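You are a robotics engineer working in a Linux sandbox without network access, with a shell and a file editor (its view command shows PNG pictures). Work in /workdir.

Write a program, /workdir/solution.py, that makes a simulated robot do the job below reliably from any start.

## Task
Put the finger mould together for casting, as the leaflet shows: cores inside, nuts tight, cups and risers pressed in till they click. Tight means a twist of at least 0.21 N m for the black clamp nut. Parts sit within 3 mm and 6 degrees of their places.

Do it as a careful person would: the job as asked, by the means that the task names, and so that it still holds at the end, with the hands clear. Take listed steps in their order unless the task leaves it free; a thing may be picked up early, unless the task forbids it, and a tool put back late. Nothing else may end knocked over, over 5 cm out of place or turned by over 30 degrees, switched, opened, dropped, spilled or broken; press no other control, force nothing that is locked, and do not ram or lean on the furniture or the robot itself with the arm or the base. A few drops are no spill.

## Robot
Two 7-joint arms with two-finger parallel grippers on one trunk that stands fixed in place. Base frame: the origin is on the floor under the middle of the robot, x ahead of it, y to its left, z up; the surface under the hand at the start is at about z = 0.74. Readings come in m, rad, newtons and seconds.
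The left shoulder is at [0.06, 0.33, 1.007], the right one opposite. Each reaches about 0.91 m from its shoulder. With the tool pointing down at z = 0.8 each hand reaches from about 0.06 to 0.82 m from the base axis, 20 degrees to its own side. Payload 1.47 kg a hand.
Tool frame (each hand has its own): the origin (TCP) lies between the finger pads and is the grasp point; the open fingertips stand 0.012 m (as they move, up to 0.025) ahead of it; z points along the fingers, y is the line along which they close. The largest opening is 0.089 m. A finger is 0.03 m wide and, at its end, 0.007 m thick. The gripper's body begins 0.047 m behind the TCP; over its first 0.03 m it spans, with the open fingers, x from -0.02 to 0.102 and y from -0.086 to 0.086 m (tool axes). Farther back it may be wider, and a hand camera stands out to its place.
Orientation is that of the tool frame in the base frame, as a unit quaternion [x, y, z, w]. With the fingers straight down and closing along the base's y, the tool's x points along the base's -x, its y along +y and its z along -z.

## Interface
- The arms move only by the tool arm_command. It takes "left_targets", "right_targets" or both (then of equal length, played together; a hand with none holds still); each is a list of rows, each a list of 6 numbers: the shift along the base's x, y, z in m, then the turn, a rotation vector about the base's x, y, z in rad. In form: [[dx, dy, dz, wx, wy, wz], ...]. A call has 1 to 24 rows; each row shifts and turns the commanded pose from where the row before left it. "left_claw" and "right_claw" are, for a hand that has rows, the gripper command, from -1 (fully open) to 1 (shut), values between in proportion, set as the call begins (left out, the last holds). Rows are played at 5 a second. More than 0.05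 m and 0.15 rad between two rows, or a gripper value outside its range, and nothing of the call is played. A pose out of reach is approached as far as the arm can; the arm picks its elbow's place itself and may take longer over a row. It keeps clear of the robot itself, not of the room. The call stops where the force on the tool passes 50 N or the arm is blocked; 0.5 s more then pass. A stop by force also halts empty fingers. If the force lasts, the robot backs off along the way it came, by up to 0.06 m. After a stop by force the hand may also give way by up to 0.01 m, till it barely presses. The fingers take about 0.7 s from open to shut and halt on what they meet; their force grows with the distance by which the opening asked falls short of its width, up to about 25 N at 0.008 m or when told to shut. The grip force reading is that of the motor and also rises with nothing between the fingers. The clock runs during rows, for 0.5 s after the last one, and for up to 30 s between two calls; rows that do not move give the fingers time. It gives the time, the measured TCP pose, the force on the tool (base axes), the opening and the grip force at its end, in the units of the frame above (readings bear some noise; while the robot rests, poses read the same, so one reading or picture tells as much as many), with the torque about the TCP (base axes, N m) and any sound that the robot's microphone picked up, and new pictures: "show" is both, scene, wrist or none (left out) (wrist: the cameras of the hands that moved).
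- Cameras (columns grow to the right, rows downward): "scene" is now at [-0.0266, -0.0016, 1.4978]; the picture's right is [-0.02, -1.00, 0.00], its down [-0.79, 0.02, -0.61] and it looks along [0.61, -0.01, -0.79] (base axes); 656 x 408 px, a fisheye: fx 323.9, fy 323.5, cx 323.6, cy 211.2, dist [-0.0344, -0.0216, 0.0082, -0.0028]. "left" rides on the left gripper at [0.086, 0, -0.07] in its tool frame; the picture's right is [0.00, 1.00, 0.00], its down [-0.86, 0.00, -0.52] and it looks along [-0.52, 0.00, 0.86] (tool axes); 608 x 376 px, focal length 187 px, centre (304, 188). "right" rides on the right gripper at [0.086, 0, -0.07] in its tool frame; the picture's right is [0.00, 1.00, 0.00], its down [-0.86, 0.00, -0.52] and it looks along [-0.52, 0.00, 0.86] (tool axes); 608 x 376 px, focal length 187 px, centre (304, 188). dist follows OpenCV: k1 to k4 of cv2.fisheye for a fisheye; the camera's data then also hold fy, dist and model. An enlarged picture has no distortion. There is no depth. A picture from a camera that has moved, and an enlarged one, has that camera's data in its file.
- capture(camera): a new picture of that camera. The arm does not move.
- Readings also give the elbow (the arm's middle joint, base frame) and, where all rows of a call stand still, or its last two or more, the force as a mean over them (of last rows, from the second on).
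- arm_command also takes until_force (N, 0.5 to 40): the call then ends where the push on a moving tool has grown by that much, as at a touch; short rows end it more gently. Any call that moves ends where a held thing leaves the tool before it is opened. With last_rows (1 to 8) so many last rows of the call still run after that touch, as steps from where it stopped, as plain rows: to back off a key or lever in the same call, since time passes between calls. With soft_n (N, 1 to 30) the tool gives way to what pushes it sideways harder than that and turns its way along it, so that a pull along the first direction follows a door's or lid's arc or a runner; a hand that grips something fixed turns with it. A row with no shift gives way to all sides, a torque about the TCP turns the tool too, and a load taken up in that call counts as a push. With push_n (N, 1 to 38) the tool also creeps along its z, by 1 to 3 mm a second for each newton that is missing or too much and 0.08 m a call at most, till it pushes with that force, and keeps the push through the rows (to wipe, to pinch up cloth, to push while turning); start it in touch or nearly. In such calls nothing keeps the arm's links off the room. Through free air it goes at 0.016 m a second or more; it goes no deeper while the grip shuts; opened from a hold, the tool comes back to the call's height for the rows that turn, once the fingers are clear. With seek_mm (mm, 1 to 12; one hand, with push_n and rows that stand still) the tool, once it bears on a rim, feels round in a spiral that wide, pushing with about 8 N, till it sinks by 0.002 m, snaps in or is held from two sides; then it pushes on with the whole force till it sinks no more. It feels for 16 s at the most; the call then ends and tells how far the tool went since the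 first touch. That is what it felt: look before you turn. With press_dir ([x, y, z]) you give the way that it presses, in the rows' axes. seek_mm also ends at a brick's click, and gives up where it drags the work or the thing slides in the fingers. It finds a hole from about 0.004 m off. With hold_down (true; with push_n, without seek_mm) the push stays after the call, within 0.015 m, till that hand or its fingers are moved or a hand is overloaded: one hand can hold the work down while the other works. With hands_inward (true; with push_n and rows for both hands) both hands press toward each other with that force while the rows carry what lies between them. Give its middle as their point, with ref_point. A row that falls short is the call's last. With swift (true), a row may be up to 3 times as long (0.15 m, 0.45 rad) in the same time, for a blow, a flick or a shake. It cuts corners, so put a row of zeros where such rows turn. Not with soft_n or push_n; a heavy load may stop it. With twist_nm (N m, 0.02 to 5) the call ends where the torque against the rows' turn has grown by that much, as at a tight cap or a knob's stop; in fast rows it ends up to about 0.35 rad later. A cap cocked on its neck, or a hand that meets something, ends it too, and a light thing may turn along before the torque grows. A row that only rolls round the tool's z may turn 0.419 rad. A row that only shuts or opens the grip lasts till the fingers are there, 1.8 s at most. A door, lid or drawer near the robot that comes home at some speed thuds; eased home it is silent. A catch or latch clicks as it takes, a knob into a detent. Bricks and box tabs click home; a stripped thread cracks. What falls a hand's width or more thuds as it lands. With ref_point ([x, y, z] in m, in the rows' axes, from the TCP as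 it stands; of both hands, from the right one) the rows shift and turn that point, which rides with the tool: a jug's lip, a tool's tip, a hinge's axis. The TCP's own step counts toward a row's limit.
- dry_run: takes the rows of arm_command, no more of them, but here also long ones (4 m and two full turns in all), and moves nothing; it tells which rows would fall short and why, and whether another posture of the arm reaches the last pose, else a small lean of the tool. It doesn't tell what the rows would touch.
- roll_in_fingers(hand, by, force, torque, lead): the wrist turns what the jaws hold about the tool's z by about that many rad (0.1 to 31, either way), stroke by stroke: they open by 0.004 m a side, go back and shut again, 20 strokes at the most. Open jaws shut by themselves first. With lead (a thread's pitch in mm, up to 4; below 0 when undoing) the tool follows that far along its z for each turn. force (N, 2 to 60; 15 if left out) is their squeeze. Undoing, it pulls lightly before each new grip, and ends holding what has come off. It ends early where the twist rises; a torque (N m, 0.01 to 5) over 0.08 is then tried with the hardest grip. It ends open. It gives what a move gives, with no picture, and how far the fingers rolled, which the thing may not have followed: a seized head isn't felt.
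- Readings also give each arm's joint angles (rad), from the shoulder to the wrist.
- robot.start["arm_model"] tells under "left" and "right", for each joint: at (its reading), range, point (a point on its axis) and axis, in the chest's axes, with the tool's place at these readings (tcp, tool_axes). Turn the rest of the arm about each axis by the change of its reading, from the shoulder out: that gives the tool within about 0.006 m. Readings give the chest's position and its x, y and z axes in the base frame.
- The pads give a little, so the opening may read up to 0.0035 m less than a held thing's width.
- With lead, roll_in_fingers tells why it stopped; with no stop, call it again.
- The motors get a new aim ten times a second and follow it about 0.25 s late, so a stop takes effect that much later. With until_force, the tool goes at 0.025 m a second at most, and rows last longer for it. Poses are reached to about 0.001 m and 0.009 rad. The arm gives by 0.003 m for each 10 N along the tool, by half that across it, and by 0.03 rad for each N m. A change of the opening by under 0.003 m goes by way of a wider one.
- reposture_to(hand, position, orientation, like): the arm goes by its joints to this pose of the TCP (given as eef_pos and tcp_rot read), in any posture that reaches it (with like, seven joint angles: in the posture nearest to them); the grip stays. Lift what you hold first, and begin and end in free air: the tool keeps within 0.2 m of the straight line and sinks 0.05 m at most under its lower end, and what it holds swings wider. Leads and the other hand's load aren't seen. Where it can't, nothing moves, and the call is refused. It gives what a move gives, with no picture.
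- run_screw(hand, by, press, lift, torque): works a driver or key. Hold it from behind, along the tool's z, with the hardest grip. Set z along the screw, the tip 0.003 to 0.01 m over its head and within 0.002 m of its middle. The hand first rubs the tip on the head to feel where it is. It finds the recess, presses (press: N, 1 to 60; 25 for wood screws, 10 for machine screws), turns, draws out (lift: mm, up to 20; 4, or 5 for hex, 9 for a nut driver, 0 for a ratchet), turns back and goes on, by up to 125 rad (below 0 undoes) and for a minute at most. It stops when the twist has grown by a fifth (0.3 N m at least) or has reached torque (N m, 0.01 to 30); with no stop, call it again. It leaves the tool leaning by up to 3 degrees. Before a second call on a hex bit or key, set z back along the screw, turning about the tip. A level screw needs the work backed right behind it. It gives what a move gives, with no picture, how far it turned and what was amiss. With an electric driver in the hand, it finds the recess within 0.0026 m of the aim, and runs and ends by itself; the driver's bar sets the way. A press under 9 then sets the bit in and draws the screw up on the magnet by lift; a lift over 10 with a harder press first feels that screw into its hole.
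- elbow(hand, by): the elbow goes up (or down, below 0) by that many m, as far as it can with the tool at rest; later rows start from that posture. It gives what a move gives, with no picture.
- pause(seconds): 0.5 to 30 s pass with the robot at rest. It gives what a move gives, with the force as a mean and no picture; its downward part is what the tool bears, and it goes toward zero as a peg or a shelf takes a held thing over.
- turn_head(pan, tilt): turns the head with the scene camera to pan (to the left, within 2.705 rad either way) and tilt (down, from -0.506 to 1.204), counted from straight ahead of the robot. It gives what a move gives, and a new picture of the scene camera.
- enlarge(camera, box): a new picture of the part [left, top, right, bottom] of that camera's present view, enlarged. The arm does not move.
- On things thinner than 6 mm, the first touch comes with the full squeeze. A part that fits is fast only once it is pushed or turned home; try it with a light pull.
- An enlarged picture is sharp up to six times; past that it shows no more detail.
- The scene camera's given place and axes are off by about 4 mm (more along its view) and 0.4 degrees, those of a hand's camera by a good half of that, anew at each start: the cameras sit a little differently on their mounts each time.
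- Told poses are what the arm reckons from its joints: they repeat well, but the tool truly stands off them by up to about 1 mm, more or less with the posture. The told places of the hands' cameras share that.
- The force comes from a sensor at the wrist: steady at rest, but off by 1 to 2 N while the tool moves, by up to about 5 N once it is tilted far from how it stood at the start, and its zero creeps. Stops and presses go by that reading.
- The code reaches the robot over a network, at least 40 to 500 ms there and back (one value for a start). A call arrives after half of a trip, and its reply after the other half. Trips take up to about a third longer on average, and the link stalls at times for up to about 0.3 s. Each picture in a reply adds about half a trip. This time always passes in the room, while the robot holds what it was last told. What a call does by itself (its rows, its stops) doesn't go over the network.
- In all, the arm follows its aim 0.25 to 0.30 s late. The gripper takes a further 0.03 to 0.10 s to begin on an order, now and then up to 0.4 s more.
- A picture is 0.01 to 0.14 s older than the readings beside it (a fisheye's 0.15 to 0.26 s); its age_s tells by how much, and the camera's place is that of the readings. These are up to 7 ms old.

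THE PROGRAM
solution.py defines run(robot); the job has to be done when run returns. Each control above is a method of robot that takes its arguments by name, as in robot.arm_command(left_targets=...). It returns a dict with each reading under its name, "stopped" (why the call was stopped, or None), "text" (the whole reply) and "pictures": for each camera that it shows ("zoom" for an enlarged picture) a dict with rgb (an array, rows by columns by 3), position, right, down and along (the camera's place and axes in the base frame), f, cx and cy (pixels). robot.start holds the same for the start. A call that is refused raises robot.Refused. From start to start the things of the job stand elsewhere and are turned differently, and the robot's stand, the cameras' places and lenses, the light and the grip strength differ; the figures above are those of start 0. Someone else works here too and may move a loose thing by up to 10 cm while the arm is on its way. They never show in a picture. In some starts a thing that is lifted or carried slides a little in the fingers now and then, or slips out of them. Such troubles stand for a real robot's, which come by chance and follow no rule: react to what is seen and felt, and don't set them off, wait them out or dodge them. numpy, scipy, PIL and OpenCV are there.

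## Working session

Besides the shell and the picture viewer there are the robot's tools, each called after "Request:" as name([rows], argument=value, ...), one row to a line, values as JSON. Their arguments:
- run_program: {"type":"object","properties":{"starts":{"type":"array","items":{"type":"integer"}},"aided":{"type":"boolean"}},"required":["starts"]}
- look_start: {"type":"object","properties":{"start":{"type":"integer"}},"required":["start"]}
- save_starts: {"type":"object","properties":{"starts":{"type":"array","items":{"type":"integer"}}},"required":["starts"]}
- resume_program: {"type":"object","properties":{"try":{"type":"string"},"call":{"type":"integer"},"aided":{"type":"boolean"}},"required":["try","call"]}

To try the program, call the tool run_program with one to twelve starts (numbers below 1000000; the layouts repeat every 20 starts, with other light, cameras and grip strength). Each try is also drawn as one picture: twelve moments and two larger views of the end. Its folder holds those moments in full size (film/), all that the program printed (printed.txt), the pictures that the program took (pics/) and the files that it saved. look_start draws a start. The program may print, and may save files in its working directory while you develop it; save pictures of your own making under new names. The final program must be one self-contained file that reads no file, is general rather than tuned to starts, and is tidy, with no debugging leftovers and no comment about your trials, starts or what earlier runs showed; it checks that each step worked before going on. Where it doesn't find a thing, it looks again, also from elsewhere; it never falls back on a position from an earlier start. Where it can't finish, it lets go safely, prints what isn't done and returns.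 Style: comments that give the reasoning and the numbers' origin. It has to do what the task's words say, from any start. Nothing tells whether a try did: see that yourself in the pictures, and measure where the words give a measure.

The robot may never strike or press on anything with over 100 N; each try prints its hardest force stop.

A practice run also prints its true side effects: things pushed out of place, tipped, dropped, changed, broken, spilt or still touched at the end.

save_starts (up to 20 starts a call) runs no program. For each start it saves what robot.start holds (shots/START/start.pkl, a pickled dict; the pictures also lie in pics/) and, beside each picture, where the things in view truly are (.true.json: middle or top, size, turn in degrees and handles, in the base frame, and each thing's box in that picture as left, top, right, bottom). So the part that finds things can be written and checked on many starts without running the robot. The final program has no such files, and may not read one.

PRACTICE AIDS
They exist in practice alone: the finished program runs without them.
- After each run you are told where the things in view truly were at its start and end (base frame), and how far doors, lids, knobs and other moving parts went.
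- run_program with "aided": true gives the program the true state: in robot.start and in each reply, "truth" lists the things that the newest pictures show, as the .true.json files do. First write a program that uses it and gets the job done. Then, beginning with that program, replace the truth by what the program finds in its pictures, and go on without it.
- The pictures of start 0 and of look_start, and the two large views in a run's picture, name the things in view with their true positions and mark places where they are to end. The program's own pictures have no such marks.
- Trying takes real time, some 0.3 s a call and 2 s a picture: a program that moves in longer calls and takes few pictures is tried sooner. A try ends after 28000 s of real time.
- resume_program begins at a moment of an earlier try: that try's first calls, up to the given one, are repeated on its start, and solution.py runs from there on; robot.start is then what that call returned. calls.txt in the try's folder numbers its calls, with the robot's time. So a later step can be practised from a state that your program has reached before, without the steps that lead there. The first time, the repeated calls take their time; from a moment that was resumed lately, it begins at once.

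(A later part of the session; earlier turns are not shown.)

```bash
cd /workdir; cat src/g_room.py
```

```text
# ---------------------------------------------------------------------------
# What is known of the table, and how it is kept up to date.
# ---------------------------------------------------------------------------

COUNTS = {ORANGE: 1, GREY: 1, DOWEL: 2, CORE: 3, WASHER: 2, NUT: 2, CUP: 3, RISER: 3}
# The stretch of table that the arms can reach.
NEAR_RIGHT, FAR_LEFT = np.array([0.17, -0.52]), np.array([0.84, 0.68])
# The share of its edges that must show in a close view for a thing to count as seen.
SEEN = 0.55


def fisheye_pixel(picture, point):
    q = np.array([picture[axis] for axis in ("right", "down", "along")]) @ (point - picture["position"])
    angle = np.arctan2(np.hypot(q[0], q[1]), q[2])
    bent = angle * (1 + np.dot(picture["dist"], angle ** np.array([2, 4, 6, 8])))
    return [picture["cx"], picture["cy"]] + picture["f"] * bent * unit(q[:2])


def match(thing, view, others):
    """Fit a thing in a close view, from starts around where it is expected; the nearest good fit counts."""
    shape, starts = thing.shape, [thing.pose]
    step, rings = (6 * MM, 2) if shape.radius > 0.05 and shape is not CORE else (3 * MM, 1)
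    if thing.eye is not None and rings == 1:
        # From afar it can't be told on which level a part stands that is close to an edge.
        levels = np.unique(np.round(Terrain(others).under(thing.skin, 3) - thing.skin[:, 2].min(), 3))
        starts += [slid(thing.pose, thing.middle, thing.eye, rise) for rise in levels if 2 * MM < abs(rise) < 0.025][:3]
        if shape is not CORE and thing.pose[2, 2] < 0.9:
            starts.insert(0, flat(*thing.middle[:2], bottom(shape, thing.pose)))
    fits = []
    for x, y in sorted(product(range(-rings, rings + 1), repeat=2), key=np.linalg.norm):
        fits += [settle(Thing(shape, shifted(T, step * np.array([x, y, 0]))), [view], others, step) for T in starts]
        if best(fits).score > 0.8:
            break
    found = settle(best(fits), [view], others, 1.5 * MM)
    if shape is NUT:
        found = best([settle(Thing(NUT, found.pose @ flat(0, 0, 0, yaw)), [view], others, 1.5 * MM) for yaw in (0, 0.26, -0.26)])
    if found.score < 0.65 and shape is not CORE:
        # It may rest askew on something.
        starts = [shifted(found.pose, rise * EZ) for rise in (0, 4 * MM)]
        for axis, angle in product((EX, EY), (0.07, -0.07, 0.16, -0.16)) if shape in (ORANGE, GREY) else ():
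            T = thing.pose @ pose(R=turn(axis * angle))
            starts.append(slid(T, thing.middle, view.eye if thing.eye is None else thing.eye, TABLE - bottom(shape, T)))
        askew = best([fit_freely(shape, T, [view], others, 1.3 * step) for T in starts])
        askew = fit_freely(shape, askew.pose, [view], others, 2 * MM)
        found = askew if askew.score > found.score + 0.15 else found
    return found


def roll_merit(core, view, others):
    """How well a core's roll suits a view. The ribs look much alike any way up, but the head sits 2 mm off the axis."""
    core = fit_freely(CORE, core.pose, [view], others)
    return 2 * core.score + fit(CORE_HEAD, core.pose, [view], 0.3 * MM, 0.01, 1.5 * MM, others=[core, *others]).score


def match_core(core, views, others):
    """Fit a core that was seen from afar. The first view is slanted and shows whether the head sits high or low;
    the second is from above and shows whether it sits to one side."""
    view = views[0]
    ends = carry(core.pose, np.outer([-0.5, 0.5], EY) * CORE_LENGTH)
    poses = np.array(core_poses(*ends, core.eye, 7 * MM) + [core.pose])
    within = cv2.distanceTransform(paints(view.rgb)["blue"], cv2.DIST_L2, 3)
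    within = np.minimum(within, 3 * MM * view.f / np.linalg.norm(view.eye - core.middle))
    merit = lookup(within, view.project(carry_each(poses, np.outer(np.linspace(-0.064, 0.064, 33), EY)))).mean(1)
    fits = []
    for _ in range(4):
        T = poses[merit.argmax()]
        merit[np.abs(poses[:, :3, 3] - T[:3, 3]).max(1) < 3.5 * MM] = -1
        fits += [fit_freely(CORE, R, [view]) for R in rolled(T)]
    # One that fits badly with any face down may lean on something by an edge.
    fits = [fit_freely(CORE, R, [view], others, 2 * MM) for R in rolled(best(fits).pose, 4 if best(fits).score > 0.8 else 12)]
    found = max(fits, key=lambda found: sum(roll_merit(found, view, others) for view in views))
    # Views by two different hands may disagree too much to be fitted together.
    joint = fit_freely(CORE, found.pose, views, others, 2 * MM)
    return joint if joint.score > found.score - 0.12 else found


class Room:
    def __init__(self, robot):
        state = dict(robot.start)
        self.robot, self.hands = robot, {name: Hand(robot, name, state) for name in SHOULDERS}
        self.fixtures, self.loose, self.refuted, self.vacated = [], [], [], []
        # The mould: its pose, its parts with their poses in its frame, and the same as things in the room.
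        self.mould, self.built, self.assembly = None, [(PLATE, np.eye(4))], []
        # The head camera's true pose is its told one, moved by this.
        self.stand = np.eye(4)

    @property
    def things(self):
        return self.fixtures + self.assembly + self.loose

    def terrain(self, without=()):
        return Terrain([thing for thing in self.things if thing not in without])

    def around(self, thing):
        """The things that may hide a part of this one."""
        return [other for other in self.things if other is not thing and other.shape is not LEAFLET
                and np.min(other.shape.distance(carry(inverse(other.pose), thing.corners))) < 0.04]

    @property
    def top(self):
        """Which of the mould's parts is the uppermost of the three big ones."""
        return max(k for k, (shape, _) in enumerate(self.built) if shape in (PLATE, ORANGE, GREY))

    def set_mould(self, T):
        """Take the mould's pose from that of its top. The plate is alike both ways round, so it is
        counted such that the cores' heads point to the robot, or else to its left."""
        yaw = yaw_of(T)
        if self.top == 0 and np.cos(yaw - (-1.9 if self.mould is None else yaw_of(self.mould))) < 0:
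            yaw += np.pi
        self.mould = flat(T[0, 3], T[1, 3], TABLE, yaw)
        self.assembly = [Thing(shape, self.mould @ place) for shape, place in self.built]

    def add(self, shape, place):
        self.built.append((shape, place))
        self.assembly.append(Thing(shape, self.mould @ place))

    def replace(self, old, new):
        for things in (self.fixtures, self.loose):
            if old in things:
                things[things.index(old)] = new

    def outstanding(self, shape):
        """How many of these parts are neither in the mould nor in a hand."""
        held = [hand.load.shape for hand in self.hands.values() if hand.load]
        return COUNTS[shape] - ([built for built, _ in self.built] + held).count(shape)

    def use(self, name):
        """The named hand; the other one makes way."""
        for hand in self.hands.values():
            if hand.name != name:
                hand.park(self.terrain())
        self.hands[name].raise_elbow(0.06)
        return self.hands[name]

    def vantage(self, point, height, across=None, backs=(0.0, 0.04, 0.09)):
        """Bring a hand over a point, if need be with this direction running across its picture.
        The hand may stand back from the point; by 0.086 m, its camera is straight above it."""
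        yaws = np.arange(12) * np.pi / 6 if across is None else np.arctan2(across[0], -across[1]) + np.array([0, np.pi])
        options, terrain = [], self.terrain()
        for hand, yaw, back in product(self.hands.values(), yaws, backs):
            T = hand.above(upright(point - back * heading(yaw), yaw), height, terrain)
            cost = Posture(hand.shoulder, T).strain + 20 * (back + T[2, 3]) + 4 * gap(hand.pose, T)[0]
            options.append((cost, hand.name, T))
        cost, name, T = min(options, key=lambda option: option[0])
        if np.isinf(cost):
            raise Mishap("no hand can look there")
        self.use(name).travel(T, terrain, OPEN)
        return self.hands[name]

    def survey(self):
        """Take stock of the whole table with the head camera, from eight enlarged pictures."""
        for hand in self.hands.values():
            hand.park(self.terrain())
        head, views = self.robot.turn_head(pan=0.15, tilt=1.0)["pictures"]["scene"], []
        for (x, half), y in product(((0.33, 62), (0.62, 54)), (-0.3, -0.02, 0.26, 0.54)):
            u, v = fisheye_pixel(head, np.array([x, y, TABLE + 0.01]))
            reply = self.robot.enlarge(camera="scene", box=[int(k) for k in (u - half, v - half, u + half, v + half)])
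            views.append(View(reply["pictures"]["zoom"], self.stand))
        self.take_stock(mosaic(views, NEAR_RIGHT, FAR_LEFT))

    def take_stock(self, view):
        search, fixtures, loose = Search(view), [], []
        top, place = self.built[self.top]
        for shape in (RACK, ORANGE, GREY, PLATE, BLOCK):
            if shape is top:
                found = search.large(shape, place[2, 3])
                if found and (self.mould is None or gap(found.pose, self.mould @ place)[0] > 4 * MM):
                    self.set_mould(found.pose)
            elif shape in (RACK, BLOCK):
                fixtures.append(search.large(shape))
            elif shape is not PLATE and self.outstanding(shape):
                loose.append(search.large(shape))
        if self.mould is None:
            self.comb(PLATE)
        if self.mould is None:
            raise Mishap("the clamp plate isn't to be seen")
        fixtures, loose = [thing for thing in fixtures if thing], [thing for thing in loose if thing]
        leaflet = search.leaflet(self.mould[0, 3] + 0.06)
        bases = fixtures + loose + self.assembly
        loose += self.parts(search, {shape: self.outstanding(shape) for shape in COUNTS}, bases, self.assembly)
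        fixtures += search.clutter(fixtures[0]) if fixtures and fixtures[0].shape is RACK else []
        for thing in fixtures + loose + [leaflet] * bool(leaflet):
            thing.eye = view.eye
        self.fixtures = self.merged(self.fixtures, fixtures + [leaflet] * bool(leaflet), lambda shape: shape in (RACK, BLOCK, LEAFLET))
        self.loose = self.merged(self.loose, loose, self.outstanding)

    def parts(self, search, wanted, bases, known):
        """The cores and small parts in a search, other than the known ones."""
        for thing in known:
            if thing.shape not in (PLATE, ORANGE, GREY, RACK):
                search.claim(thing, True)
        bars, found = search.blue_bars(), []
        for kinds in ((NUT, RISER), (CUP, WASHER, DOWEL)):
            found += search.small({shape: wanted[shape] for shape in kinds if wanted.get(shape)}, bases, self.refuted)
        return found + search.cores(bars, wanted.get(CORE, 0), bases + found)

    @staticmethod
    def merged(old, new, count):
        """The new things; but a close sighting stays if it still fits, and so does a thing that was overlooked."""
        def same(a, b):
            reach = 0.015 if a.shape is CORE else 0.004
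            axis = 1 if a.shape.radius > 0.05 else 2
            return a.shape is b.shape and np.linalg.norm(a.middle - b.middle) < reach and a.pose[:3, axis] @ b.pose[:3, axis] > 0.98

        things = [next((known for known in old if known.eye is None and same(known, thing)), thing) for thing in new]
        for known in old:
            alike = [thing for thing in things if thing.shape is known.shape]
            if len(alike) < count(known.shape) and all(np.linalg.norm(thing.middle - known.middle) > 0.02 for thing in alike):
                things.append(known)
        return things

    def align(self):
        """The head camera's given pose is off by mm. Close looks at the big things tell by how much."""
        afar, close = [], []
        big = [thing for thing in self.things if thing.shape in (PLATE, ORANGE, GREY, RACK, BLOCK)]
        eye = next(thing.eye for thing in self.things if thing.eye is not None)
        for thing in sorted(big, key=lambda thing: -thing.middle[1]):
            hand = self.vantage(thing.middle, 0.06 + 0.8 * thing.shape.radius)
            found = match(thing, hand.look(thing.corners, 16), self.around(thing))
            if found.score > SEEN:
                afar.append(thing.pose[:3, 3])
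                close.append(found.pose[:3, 3])
                self.set_mould(found.pose) if thing.shape is PLATE else self.replace(thing, found)

        def stand(x):
            return shifted(turned(np.eye(4), x[3:], eye), x[:3])

        def truly(points, T):
            start, rays = carry(T, eye), (points - eye) @ T[:3, :3].T
            return start + rays * (points[:, 2:] - start[2]) / rays[:, 2:]

        def misfit(x):
            off = truly(np.reshape(afar, (-1, 3)), stand(x)) - np.reshape(close, (-1, 3))
            return np.r_[off[:, :2].ravel() / MM, x[:3] / 0.005, x[3:] / 0.007]

        self.stand = stand(optimize.least_squares(misfit, np.zeros(6), loss="soft_l1", f_scale=2, x_scale=0.005).x)
        for thing in [thing for thing in self.things if thing.eye is not None]:
            by = truly(thing.middle[None], self.stand)[0] - thing.middle
            self.replace(thing, Thing(thing.shape, shifted(thing.pose, by), thing.score, carry(self.stand, eye)))

    def search_near(self, hand, centre, half):
        """A search in what a hand's camera sees of a square of the table."""
        square = centre * [1, 1, 0] + [(x, y, z) for x, y, z in product((-half, half), (-half, half), (TABLE, TABLE + 0.03))]
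        view = hand.look(square)
        view.blinds += [Thing(hand.load.shape, view.tool @ inverse(hand.load.G))] if hand.load else []
        return Search(mosaic([view], centre[:2] - 1.3 * half, centre[:2] + 1.3 * half, max(0.55 * MM, half / 200)))

    def find_near(self, hand, shape, centre, half):
        """Add what a hand's camera finds there of this kind of part. Returns whether there was any."""
        search = self.search_near(hand, centre, half)
        known = [thing for thing in self.things if np.linalg.norm(thing.middle - centre) < 2 * half + thing.shape.radius]
        if shape in (PLATE, ORANGE, GREY):
            for thing in known:
                search.claim(thing, thing.shape is shape)
            found = [thing for thing in [search.large(shape)] if thing]
        else:
            bases = [thing for thing in known if thing.shape.radius > 0.05 and thing.shape is not LEAFLET]
            found = [thing for thing in self.parts(search, {shape: 1}, bases, known) if thing.score > SEEN]
        for thing in found:
            thing.eye = search.view.eye
            self.set_mould(thing.pose) if shape is PLATE else self.loose.append(thing)
        return bool(found)

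    def comb(self, shape):
        """Look for a part with the hands' cameras, which see what is hidden from the head."""
        big = shape in (PLATE, ORANGE, GREY)
        columns, spacing, height, half = ((0.42,), 0.24, 0.27, 0.22) if big else ((0.29, 0.47, 0.65), 0.19, 0.16, 0.11)
        for y, x in product(np.arange(0.54, -0.45, -spacing), columns):
            centre = np.array([x, y, TABLE])
            try:
                if self.find_near(self.vantage(centre, height), shape, centre, half):
                    return
            except Mishap:
                continue

    def inspect(self, part):
        """Go and look closely at a part that was seen from afar. Returns it as it lies, or None."""
        if part.shape is not CORE:
            return self.sight(self.vantage(part.middle, 0.06 + 0.8 * part.shape.radius), part)
        views = [self.vantage(part.middle, 0.07, part.pose[:3, 1], backs).look(part.corners, 20)
                 for backs in ((-0.02, 0.01, 0.03), (0.07, 0.09))]
        return self.confirm(part, match_core(part, views, self.around(part)))

    def doubt(self, part):
        """Have a part count as not yet seen closely. Returns it."""
        part.eye = part.middle + EZ if part.eye is None else part.eye
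        return part

    def sight(self, hand, thing):
        """Look closely at a part, and at its neighbours. Returns the part as it lies, or None."""
        near = [other for other in self.loose if other.eye is not None and other.shape.radius < 0.05
                and np.linalg.norm(other.middle - thing.middle) < 0.05 and other is not thing]
        view = hand.look(np.vstack([part.corners for part in [thing] + near]), 12)
        for other in near:
            found = match(other, view, self.around(other))
            if found.score > 0.7 and len(view.edges(other.shape, found.pose)[0]) > 40:
                self.replace(other, grounded(found, view.eye, self.around(other)))
        others = self.around(thing)
        return self.confirm(thing, grounded(match(thing, view, others), view.eye, others))

    def confirm(self, thing, found):
        if found.score < SEEN:
            self.loose.remove(thing)
            self.refuted.append(thing)
            return None
        self.replace(thing, found)
        return found

    def sight_mould(self, hand, rough=False):
        """Find the mould from where the hand is. Returns whether it was near to where it was expected.
        A rough view, past a half in the hand, errs by up to 3 mm and only tells whether it has been moved."""
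        top, place = self.assembly[self.top], self.built[self.top][1]
        view = hand.look(top.corners)
        view.blinds += [Thing(hand.load.shape, view.tool @ inverse(hand.load.G))] if hand.load else []
        found = match(top, view, self.assembly[self.top + 1:])
        if found.score > SEEN:
            if not rough or np.abs(found.corners - top.corners).max() > 4 * MM:
                self.set_mould(found.pose)
            return True
        hand.lift(0.1)
        found = self.search_near(hand, top.middle, 0.22).large(top.shape, place[2, 3])
        if not found:
            raise Mishap("the mould isn't where it was")
        self.set_mould(found.pose)
        return False

    def spots(self, without, shunning):
        """Free, level places on the table or the rack's board, away from these points. The table's edges
        aren't known, so only the stretch between the big things counts."""
        feet = [carry(thing.pose, [(0, -0.2, 0), (0, 0.2, 0)]) if thing.shape is LEAFLET else thing.middle + 0.7 * (thing.corners - thing.middle)
                for thing in self.things + self.vacated if thing.shape in (PLATE, ORANGE, GREY, RACK, BLOCK, LEAFLET)]
        inside = np.zeros(Terrain.SIZE, np.uint8)
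        cv2.fillConvexPoly(inside, cv2.convexHull((np.vstack(feet)[:, :2] / MM - Terrain.FIRST)[:, ::-1].astype(np.int32)), 1)
        heights = self.terrain(without).map(0)
        even = (cv2.morphologyEx(heights, cv2.MORPH_GRADIENT, disc(1)) < 0.3 * MM) & (heights < TABLE + 9.6 * MM)
        room = cv2.distanceTransform(inside * even, cv2.DIST_L2, 3)
        for point, radius in shunning:
            cv2.circle(room, (point[:2] / MM - Terrain.FIRST)[::-1].astype(int).tolist(), int(radius / MM), 0, -1)
        spots = []
        while room.max() > 24 and len(spots) < 30:
            i, j = np.unravel_index(room.argmax(), room.shape)
            spots.append(np.r_[(Terrain.FIRST + [i, j]) * MM, heights[i, j]])
            cv2.circle(room, (int(j), int(i)), 60, 0, -1)
        return spots
```

```bash
cd /workdir; cat src/h_job.py
```

```text
# ---------------------------------------------------------------------------
# The job.
# ---------------------------------------------------------------------------

class Step:
    """A step of the leaflet: the parts' places in the mould's frame, and how far over its place a part first
    meets its hole or stud (all in mm)."""

    def __init__(self, shape, places, height, entry):
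        self.shape, self.entry = shape, entry * MM
        self.places = [pose(np.array([x, y, height]) * MM) for x, y in places]


# Cores lie with 1.3 mm between their heads and the halves, so that the grey half can come down past the heads.
LEAFLET_STEPS = [(ORANGE, [(0, 0)], 10, 56), (DOWEL, DOWEL_HOLES, 10, 16), (CORE, [(x, -8.9) for x in LANES], 26, 5),
                 (GREY, [(0, 0)], 26, 40), (WASHER, STUDS, 42, 24), (NUT, STUDS, 51, 15),
                 (CUP, CUP_HOLES, 35.5, 6.5), (RISER, RISER_HOLES, 35, 7)]
# A nut slides down its stud until it is this far over its seat; the studs are M8, with a pitch of 1.25 mm.
THREAD_START, PITCH = 7.8 * MM, 1.25 * MM
# The task asks for 0.21 N m; the rest allows for the error of the wrist's sensor. Weak fingers may only reach the less.
TIGHT, JUST_TIGHT = 0.3, 0.24
# A part counts as home within this height of its place: half of what the task allows.
HOME = 1.5 * MM
MOST_MISHAPS = 10


def rests_on(upper, lower):
    """Whether a part of one thing lies over another, so that the other can't be lifted."""
    skin = upper.skin
    roof = Terrain([lower]).under(skin)
    over = roof > TABLE + MM
    return over.sum() > 2 and np.all(skin[over, 2] > roof[over] - 2.5 * MM)


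class Job:
    def __init__(self, robot):
        self.room, self.troubles = Room(robot), (Mishap, robot.Refused)
        self.steps = [Step(*step) for step in LEAFLET_STEPS]
        # Tool poses that have gone wrong, with a cost for trying them again.
        self.shunned = []
        # Whether the table must be looked at anew.
        self.stale = False

    @property
    def carrier(self):
        return next((hand for hand in self.room.hands.values() if hand.load), None)

    def begin(self):
        for hand in self.room.hands.values():
            if not hand.calibrate():
                hand.park(self.room.terrain())
                hand.calibrate()
        self.room.survey()
        self.room.align()

    def do(self, step):
        """Fill the places of one step. After a mishap the table is looked at anew."""
        mishaps = 0
        while step.places:
            try:
                self.advance(step, mishaps)
            except self.troubles as mishap:
                mishaps += 1
                print(f"{step.shape.name}: {mishap}")
                if mishaps > MOST_MISHAPS:
                    raise
                self.stale = True

    def advance(self, step, mishaps):
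        room = self.room
        if self.carrier:
            self.put_away(self.carrier)
        if self.stale or len(self.parts(step)) < len(step.places):
            self.stale = False
            room.survey()
        if not self.parts(step) or mishaps % 4 == 3:
            room.comb(step.shape)
        for core in [part for part in room.loose if part.shape is CORE and part.eye is not None]:
            if not room.inspect(core) and step.shape is CORE:
                raise Mishap("a core isn't where it seemed to be")
        if not self.parts(step):
            raise Mishap("none is to be seen")
        part, place = self.choose(step)
        if place is None:
            self.move_aside(part)
        else:
            self.bring(part, step, place)

    def parts(self, step):
        return [part for part in self.room.loose if part.shape is step.shape]

    def planner(self, shape, place, without=(), shunning=()):
        room = self.room
        goal = None if place is None else room.mould @ place
        return Planner(shape, goal, room.terrain(without), lambda: room.spots(without, shunning), self.shunned)

    def shut_in(self, part):
        """Whether the mould, as it grows until this part's turn, will leave the hand no good room to take it."""
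        room = self.room
        if np.min(GREY.distance(carry(inverse(room.mould), part.skin))) > 0.06:
            return False
        earlier = takewhile(lambda step: step.shape is not part.shape, self.steps)
        coming = [Thing(step.shape, room.mould @ place) for step in earlier for place in step.places]
        now, then = (Planner(part.shape, None, Terrain(room.fixtures + room.assembly + more), None, ()).grasps(part.pose)[0].min()
                     for more in ([], coming))
        return then > max(CROWDING[0], now + CROWDING[1])

    def burdens(self, part, place=None):
        """The loose parts that lie on this one, or where it is to go."""
        fitted = np.empty((0, 3)) if place is None else Thing(part.shape, self.room.mould @ place).skin
        return [other for other in self.room.loose if other is not part
                and (rests_on(other, part) or np.any(Terrain([other]).under(fitted, 2) > fitted[:, 2] - MM))]

    def crowders(self, part, place=None):
        """The loose parts that are in the way of what a hand would do if none of them were there."""
        planner = self.planner(part.shape, place, self.room.loose)
        take = planner.take(part.pose)
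        moves = (take, planner.put(take.hand, take.grip)) if np.isfinite(take.cost) else ()
        return [other for move in moves for other in self.room.loose if other is not part
                and crowding(move.tool[None], move.grip, SLACK_TO_TAKE, Terrain([other]))[0] > CROWDING[1]]

    def movable(self, parts, depth=2):
        """One of these parts that can be moved; failing that, one that is in their way; or None."""
        for part in parts:
            if not self.burdens(part) and np.isfinite(self.planner(part.shape, None, [part]).take(part.pose).cost):
                return part
        hindering = [other for part in parts for other in self.burdens(part) + self.crowders(part)] if depth else []
        return self.movable(hindering, depth - 1) if hindering else None

    def choose(self, step):
        """The next part and its place; or, with no place, a part that is in the way."""
        parts, places = self.parts(step), step.places
        costs = np.array([[self.planner(step.shape, place, [part]).take(part.pose).cost + 50 * bool(self.burdens(part, place))
                           for place in places] for part in parts])
        count = min(costs.shape)
        pairings = [list(zip(rows, columns)) for rows in permutations(range(len(parts)), count)
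                    for columns in permutations(range(len(places)), count)]
        pairs = min(pairings, key=lambda pairs: sum(min(costs[pair], 1e3) for pair in pairs))
        # Of the best pairing, a lying part goes first, while the mould still has room for a leaning hand.
        i, k = min(pairs, key=lambda pair: costs[pair] - 15 * (step.shape is not CORE and parts[pair[0]].pose[2, 2] < 0.7))
        hindering = self.burdens(parts[i], places[k]) + list(filter(self.shut_in, self.room.loose))
        if np.isinf(costs[i, k]):
            hindering += [other for part in parts for other in self.crowders(part, places[k])]
        other = self.movable(hindering)
        if other:
            return other, None
        if np.isinf(costs[i, k]):
            self.shunned.clear()
            for part in parts:
                self.room.inspect(self.room.doubt(part))
            raise Mishap("no hand can get at it")
        return parts[i], places[k]

    def move_aside(self, part):
        print(f"moving a {part.shape.name} out of the way")
        shunning = [(part.middle, 0.1), (self.room.mould[:3, 3], 0.16 + part.shape.radius)]
        hand = self.take(part, None, shunning)
        self.set_down(hand, self.planner(part.shape, None, (), shunning).put(hand.name, hand.load.grip))

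    def put_away(self, hand):
        hand.lift(0.03)
        self.set_down(hand, self.planner(hand.load.shape, None).put(hand.name, hand.load.grip))

    def bring(self, part, step, place):
        """Take a part to its place, over as many changes of grip as that needs."""
        if part.shape in (ORANGE, GREY):
            # A half hides what is under it, so the mould is looked at beforehand, by the hand that will bring it.
            planner = self.planner(part.shape, place, [part])
            move = planner.take(part.pose)
            move = planner.put(move.hand, move.grip)
            if move.final:
                # From 0.06 m further along the mould and 0.15 m up, both its ends are in the picture.
                hand, terrain = self.room.use(move.hand), self.room.terrain()
                hand.travel(hand.above(move.tool @ pose(0.06 * EX), 0.15, terrain), terrain, OPEN)
                self.room.sight_mould(hand)
        for _ in range(6):
            hand = self.take(part, place)
            for _ in range(3):
                move = self.planner(part.shape, place).put(hand.name, hand.load.grip)
                if not move.final:
                    part = self.set_down(hand, move)
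                    break
                if self.put_in(hand, move, step):
                    self.room.add(step.shape, place)
                    step.places[:] = [other for other in step.places if other is not place]
                    print(f"{step.shape.name} is in place")
                    return
            else:
                raise Mishap("the mould wasn't found")
        raise Mishap("no good grip was found")

    def reachable(self, hand, move, onward=None):
        """Ask the arm itself; what it can't do is left out of later plans."""
        stops = [shifted(move.tool, 0.05 * EZ), move.tool]
        for last in (move, onward) if onward else (move,):
            stops += [] if last is move else [stops[0], shifted(last.tool, 0.05 * EZ), last.tool]
            if not hand.reaches(stops):
                hand.raise_elbow(0.01)
                if not hand.reaches(stops):
                    self.shunned.append((hand.name, last.tool, np.inf))
                    return False
        return True

    def take(self, part, place, shunning=()):
        """Look at a part from over its grasp, take it and lift it clear. Returns the hand."""
        room, shape, looked = self.room, part.shape, None
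        if shape is CORE and part.eye is not None:
            part = room.inspect(part)
            if part is None:
                raise Mishap("it isn't where it seemed to be")
        for _ in range(12):
            planner = self.planner(shape, place, [part], shunning)
            move = planner.take(part.pose, looked)
            if np.isinf(move.cost):
                raise Mishap("no hand can get at it")
            hand = room.use(move.hand)
            if not self.reachable(hand, move, planner.put(move.hand, move.grip)):
                continue
            if looked == hand.name:
                break
            hand.travel(hand.above(move.tool, 0.05, room.terrain()), room.terrain(), OPEN)
            seen = room.sight(hand, part)
            if seen:
                part, looked = seen, hand.name
            elif shape.radius < 0.05 and room.find_near(hand, shape, part.middle, 0.05):
                part = room.loose[-1]
            else:
                self.shunned.append((hand.name, move.tool, 1))
                raise Mishap("it isn't where it seemed to be")
        else:
            raise Mishap("no grasp is in reach")
        terrain, grip = room.terrain(), move.grip
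        opening = grip.width + 2 * SLACK_TO_TAKE
        hand.travel(shifted(move.tool, (hand.aim[2, 3] - move.tool[2, 3]) * EZ), terrain, opening)
        hand.go(shifted(move.tool, 0.022 * EZ))
        hand.play(steps(hand.aim, move.tool, 4 * MM), until_force=TOUCH)
        if hand.pose[2, 3] < move.tool[2, 3] + 2 * MM:
            hand.claw(0)
        if not -4 * MM < hand.opening - grip.width < 3.2 * MM:
            self.shunned.append((hand.name, move.tool, 3))
            self.let_go(hand, opening)
            room.doubt(part)
            raise Mishap("the fingers didn't close on it")
        # The pads centre the part and square it up; it keeps its place along and across them.
        off = inverse(move.tool) @ hand.pose
        hand.load = Load(shape, grip, grip.G @ pose(off[:3, 3] * [1, 0, 1], turn(rotvec(off[:3, :3]) * EY)))
        room.loose.remove(part)
        room.vacated.append(part)
        hand.lift(max(0.02, hand.lack(hand.aim[None], room.terrain(), 15 * MM)[0]))
        return hand

    def let_go(self, hand, opening):
        hand.load = None
        hand.claw(opening)
        hand.lift(max(0.05, hand.lack(hand.aim[None], self.room.terrain(), 10 * MM)[0]))

    def find_in_hand(self, hand):
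        """Measure how the part sits between the pads. One camera tells its distance badly, so it is
        taken to be where it was gripped, unless it fits the picture clearly better as having slid."""
        load = hand.load
        view = hand.look(Thing(load.shape, hand.pose @ inverse(load.G)).corners)
        T, axes, pads = view.tool @ inverse(load.G), view.tool[:3, :3], carry(load.G, 0.018 * EZ)
        found = fit(load.shape, T, [view], (1 * MM, 0.4 * MM, 0.4 * MM), (0.01, 0.02, 0.01), 2 * MM, axes, pads)
        if found.score < 0.85:
            starts = [shifted(turned(T, axes[:, 1] * pitch, carry(T, pads)), -drop * EZ)
                      for pitch in (0, 0.06, -0.06, 0.14, -0.14) for drop in (0, 3 * MM, 6 * MM)]
            slipped = best([fit(load.shape, start, [view], (3 * MM, 0.4 * MM, 2 * MM), (0.01, 0.08, 0.01), 3 * MM, axes, pads)
                            for start in starts])
            found = slipped if slipped.score > found.score + 0.06 else found
        if found.score > 0.4:
            load.G = inverse(found.pose) @ view.tool

    def lower(self, hand, T, entry, beyond=1.5 * MM):
        """Feel down to the tool pose T, most slowly where the part enters. Returns how far short it ends."""
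        start, mouth, inside, end = (shifted(T, height * EZ) for height in (entry + 8 * MM, entry + 2 * MM, max(entry - 3 * MM, 0), -beyond))
        hand.go(start)
        hand.play(steps(start, mouth, 2 * MM) + steps(mouth, inside, MM) + steps(inside, end, 3 * MM if entry > 0.01 else MM), until_force=TOUCH)
        return hand.pose[2, 3] - T[2, 3]

    def set_down(self, hand, move):
        """Leave the load on a free place. Returns it as a thing."""
        room, load = self.room, hand.load
        if np.isinf(move.cost):
            raise Mishap("there is no free place to set it down")
        hand.travel(hand.above(move.tool, 0.02, room.terrain()), room.terrain())
        self.find_in_hand(hand)
        if self.lower(hand, move.T @ load.G, 0, 3 * MM) > 5 * MM:
            self.shunned.append((hand.name, move.tool, np.inf))
            raise Mishap("something stands where it was to be set down")
        T = levelled(load.shape, move.T)
        part = Thing(load.shape, shifted(T, (bottom(load.shape, move.T) - bottom(load.shape, T)) * EZ))
        # A core tips off its head or rolls as it is let go, so how it lies has to be seen anew.
        room.loose.append(room.doubt(part) if load.shape is CORE else part)
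        self.let_go(hand, load.grip.width + 2 * SLACK_TO_LEAVE)
        return part

    def approach(self, hand, place, step):
        """Bring the load over its place. Returns False if the mould has been moved."""
        room, half = self.room, step.shape in (ORANGE, GREY)

        def hover():
            return hand.above(room.mould @ place @ hand.load.grip.G, step.entry + 0.012, room.terrain())

        # A half hides what is under it, so it first stops beside the mould.
        stops = [hand.above(shifted(hover(), side * room.mould[:3, 1]), 0, room.terrain()) for side in ((0.16, -0.16) if half else (0,))]
        hand.travel(min(stops, key=lambda T: Posture(hand.shoulder, T).strain + 30 * T[2, 3] + 3 * T[0, 3]), room.terrain())
        if not room.sight_mould(hand, rough=half):
            return False
        if half:
            hand.travel(hover(), room.terrain())
        return True

    def put_in(self, hand, move, step):
        """Fit the load into the mould. Returns False, with the part still held, if the mould has been moved."""
        room, load, shape = self.room, hand.load, step.shape
        place = inverse(room.mould) @ move.T
        for attempt in range(4):
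            if not self.approach(hand, place, step):
                return False
            self.find_in_hand(hand)
            T, hover, hand.sounds = room.mould @ place @ load.G, hand.aim, ""
            touch = self.lower(hand, T, step.entry, 0.5 * MM if shape is CORE else 1.5 * MM)
            if self.seat(hand, T, attempt):
                self.let_go(hand, load.grip.width + 2 * SLACK_TO_LEAVE)
                if shape is not NUT:
                    self.check(hand, shape, place)
                return True
            print(f"the {shape.name} stopped {(hand.pose[2, 3] - T[2, 3]) / MM:.1f} mm short of home")
            # Where a peg met the top of the mould tells how far down it sits in the fingers.
            if shape in (DOWEL, CUP, RISER) and abs(touch - step.entry) < 5 * MM:
                load.G = shifted(load.G, (touch - step.entry) * EZ)
            hand.lift(max(hover[2, 3] - hand.aim[2, 3], 5 * MM))
        self.shunned.append((hand.name, move.tool, 3))
        raise Mishap("it wouldn't go in")

    def seat(self, hand, T, attempt):
        """Bring a lowered part home, to the tool pose T. Returns whether it got there and is fast where it must be."""
        shape = hand.load.shape

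        def entered():
            allowed = {NUT: THREAD_START + 2.5 * MM, CUP: 3.5 * MM, RISER: 3.5 * MM}.get(shape, HOME)
            return hand.pose[2, 3] - T[2, 3] < allowed or "snap" in hand.sounds

        # A part that has caught on a rim is felt into its hole. A core has none, and would only be dragged.
        for _ in range(0 if shape is CORE else 2 if attempt else 1):
            if not entered():
                hand.play([hand.aim] * 2, push_n=6, seek_mm=3 + attempt // 2, press_dir=[0, 0, -1])
        return entered() and (self.tighten(hand) if shape is NUT else self.press(hand) if shape in (CUP, RISER) else True)

    def press(self, hand):
        """Press a cup or a riser in until it clicks."""
        for force in (12, 22):
            hand.play(steps(hand.aim, shifted(hand.aim, -(3 + 0.3 * force) * MM * EZ), MM), until_force=force)
            if "snap" in hand.sounds:
                return True
        return False

    def tighten(self, hand):
        """Spin a nut down until the twist at the wrist shows it tight. One that binds before it has run
        two thirds of its thread sits askew; it is spun off again. Returns whether it is tight on its seat."""
        load, hand.load, rolled = hand.load, None, 0
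        for torque in [TIGHT] * 5 + [JUST_TIGHT] * 2:
            reply = hand.roll(31, torque=torque, lead=PITCH / MM)
            rolled += reply["fingers rolled"]
            if "torque asked for" in (reply["stopped"] or ""):
                break
        else:
            self.let_go(hand, 0.04)
            raise Mishap("the nut didn't come tight")
        if rolled / (2 * np.pi) * PITCH > THREAD_START * 2 / 3:
            return True
        for _ in range(3):
            hand.roll(-31, torque=2 * TIGHT, lead=-PITCH / MM)
            if hand.opening < load.grip.width + 3 * MM:
                hand.load = load
                return False
        self.let_go(hand, 0.04)
        raise Mishap("the nut is stuck on its stud")

    def check(self, hand, shape, place):
        """See that a part has stayed in its place; if it hasn't, it counts as loose again."""
        room = self.room
        meant = Thing(shape, room.mould @ place)
        view = hand.look(meant.corners)
        loose = 2 * MM if shape is CORE else (0.7 * MM, 0.7 * MM, 3 * MM)
        starts = [shifted(meant.pose, rise * EZ) for rise in (0, 3 * MM)]
        found = best([fit(shape, T, [view], loose, (0.04, 0.04, 0.1), 2 * MM, others=room.assembly) for T in starts])
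        off, angle = np.linalg.norm(found.middle - meant.middle), np.linalg.norm(between(found.pose[:3, 2], EZ))
        if found.score < 0.35:
            raise Mishap("it isn't to be seen in its place")
        if off > 2.6 * MM or angle > 0.07:
            room.loose.append(found)
            raise Mishap(f"it lies {off / MM:.1f} mm and {np.degrees(angle):.0f} degrees off its place")

    def end(self):
        """Set down what is still held, and take the hands away."""
        try:
            if self.carrier:
                self.put_away(self.carrier)
        except self.troubles as trouble:
            print(f"a part couldn't be set down: {trouble}")
        for hand in self.room.hands.values():
            try:
                hand.park(self.room.terrain())
            except self.troubles as trouble:
                print(f"the {hand.name} hand couldn't be taken away: {trouble}")


def run(robot):
    job = Job(robot)
    try:
        job.begin()
        for step in job.steps:
            job.do(step)
    except job.troubles as trouble:
        print(f"giving up: {trouble}")
    job.end()
    left = [f"{len(step.places)} x {step.shape.name}" for step in job.steps if step.places]
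    print("not done: " + ", ".join(left) if left else "the mould is together")
```

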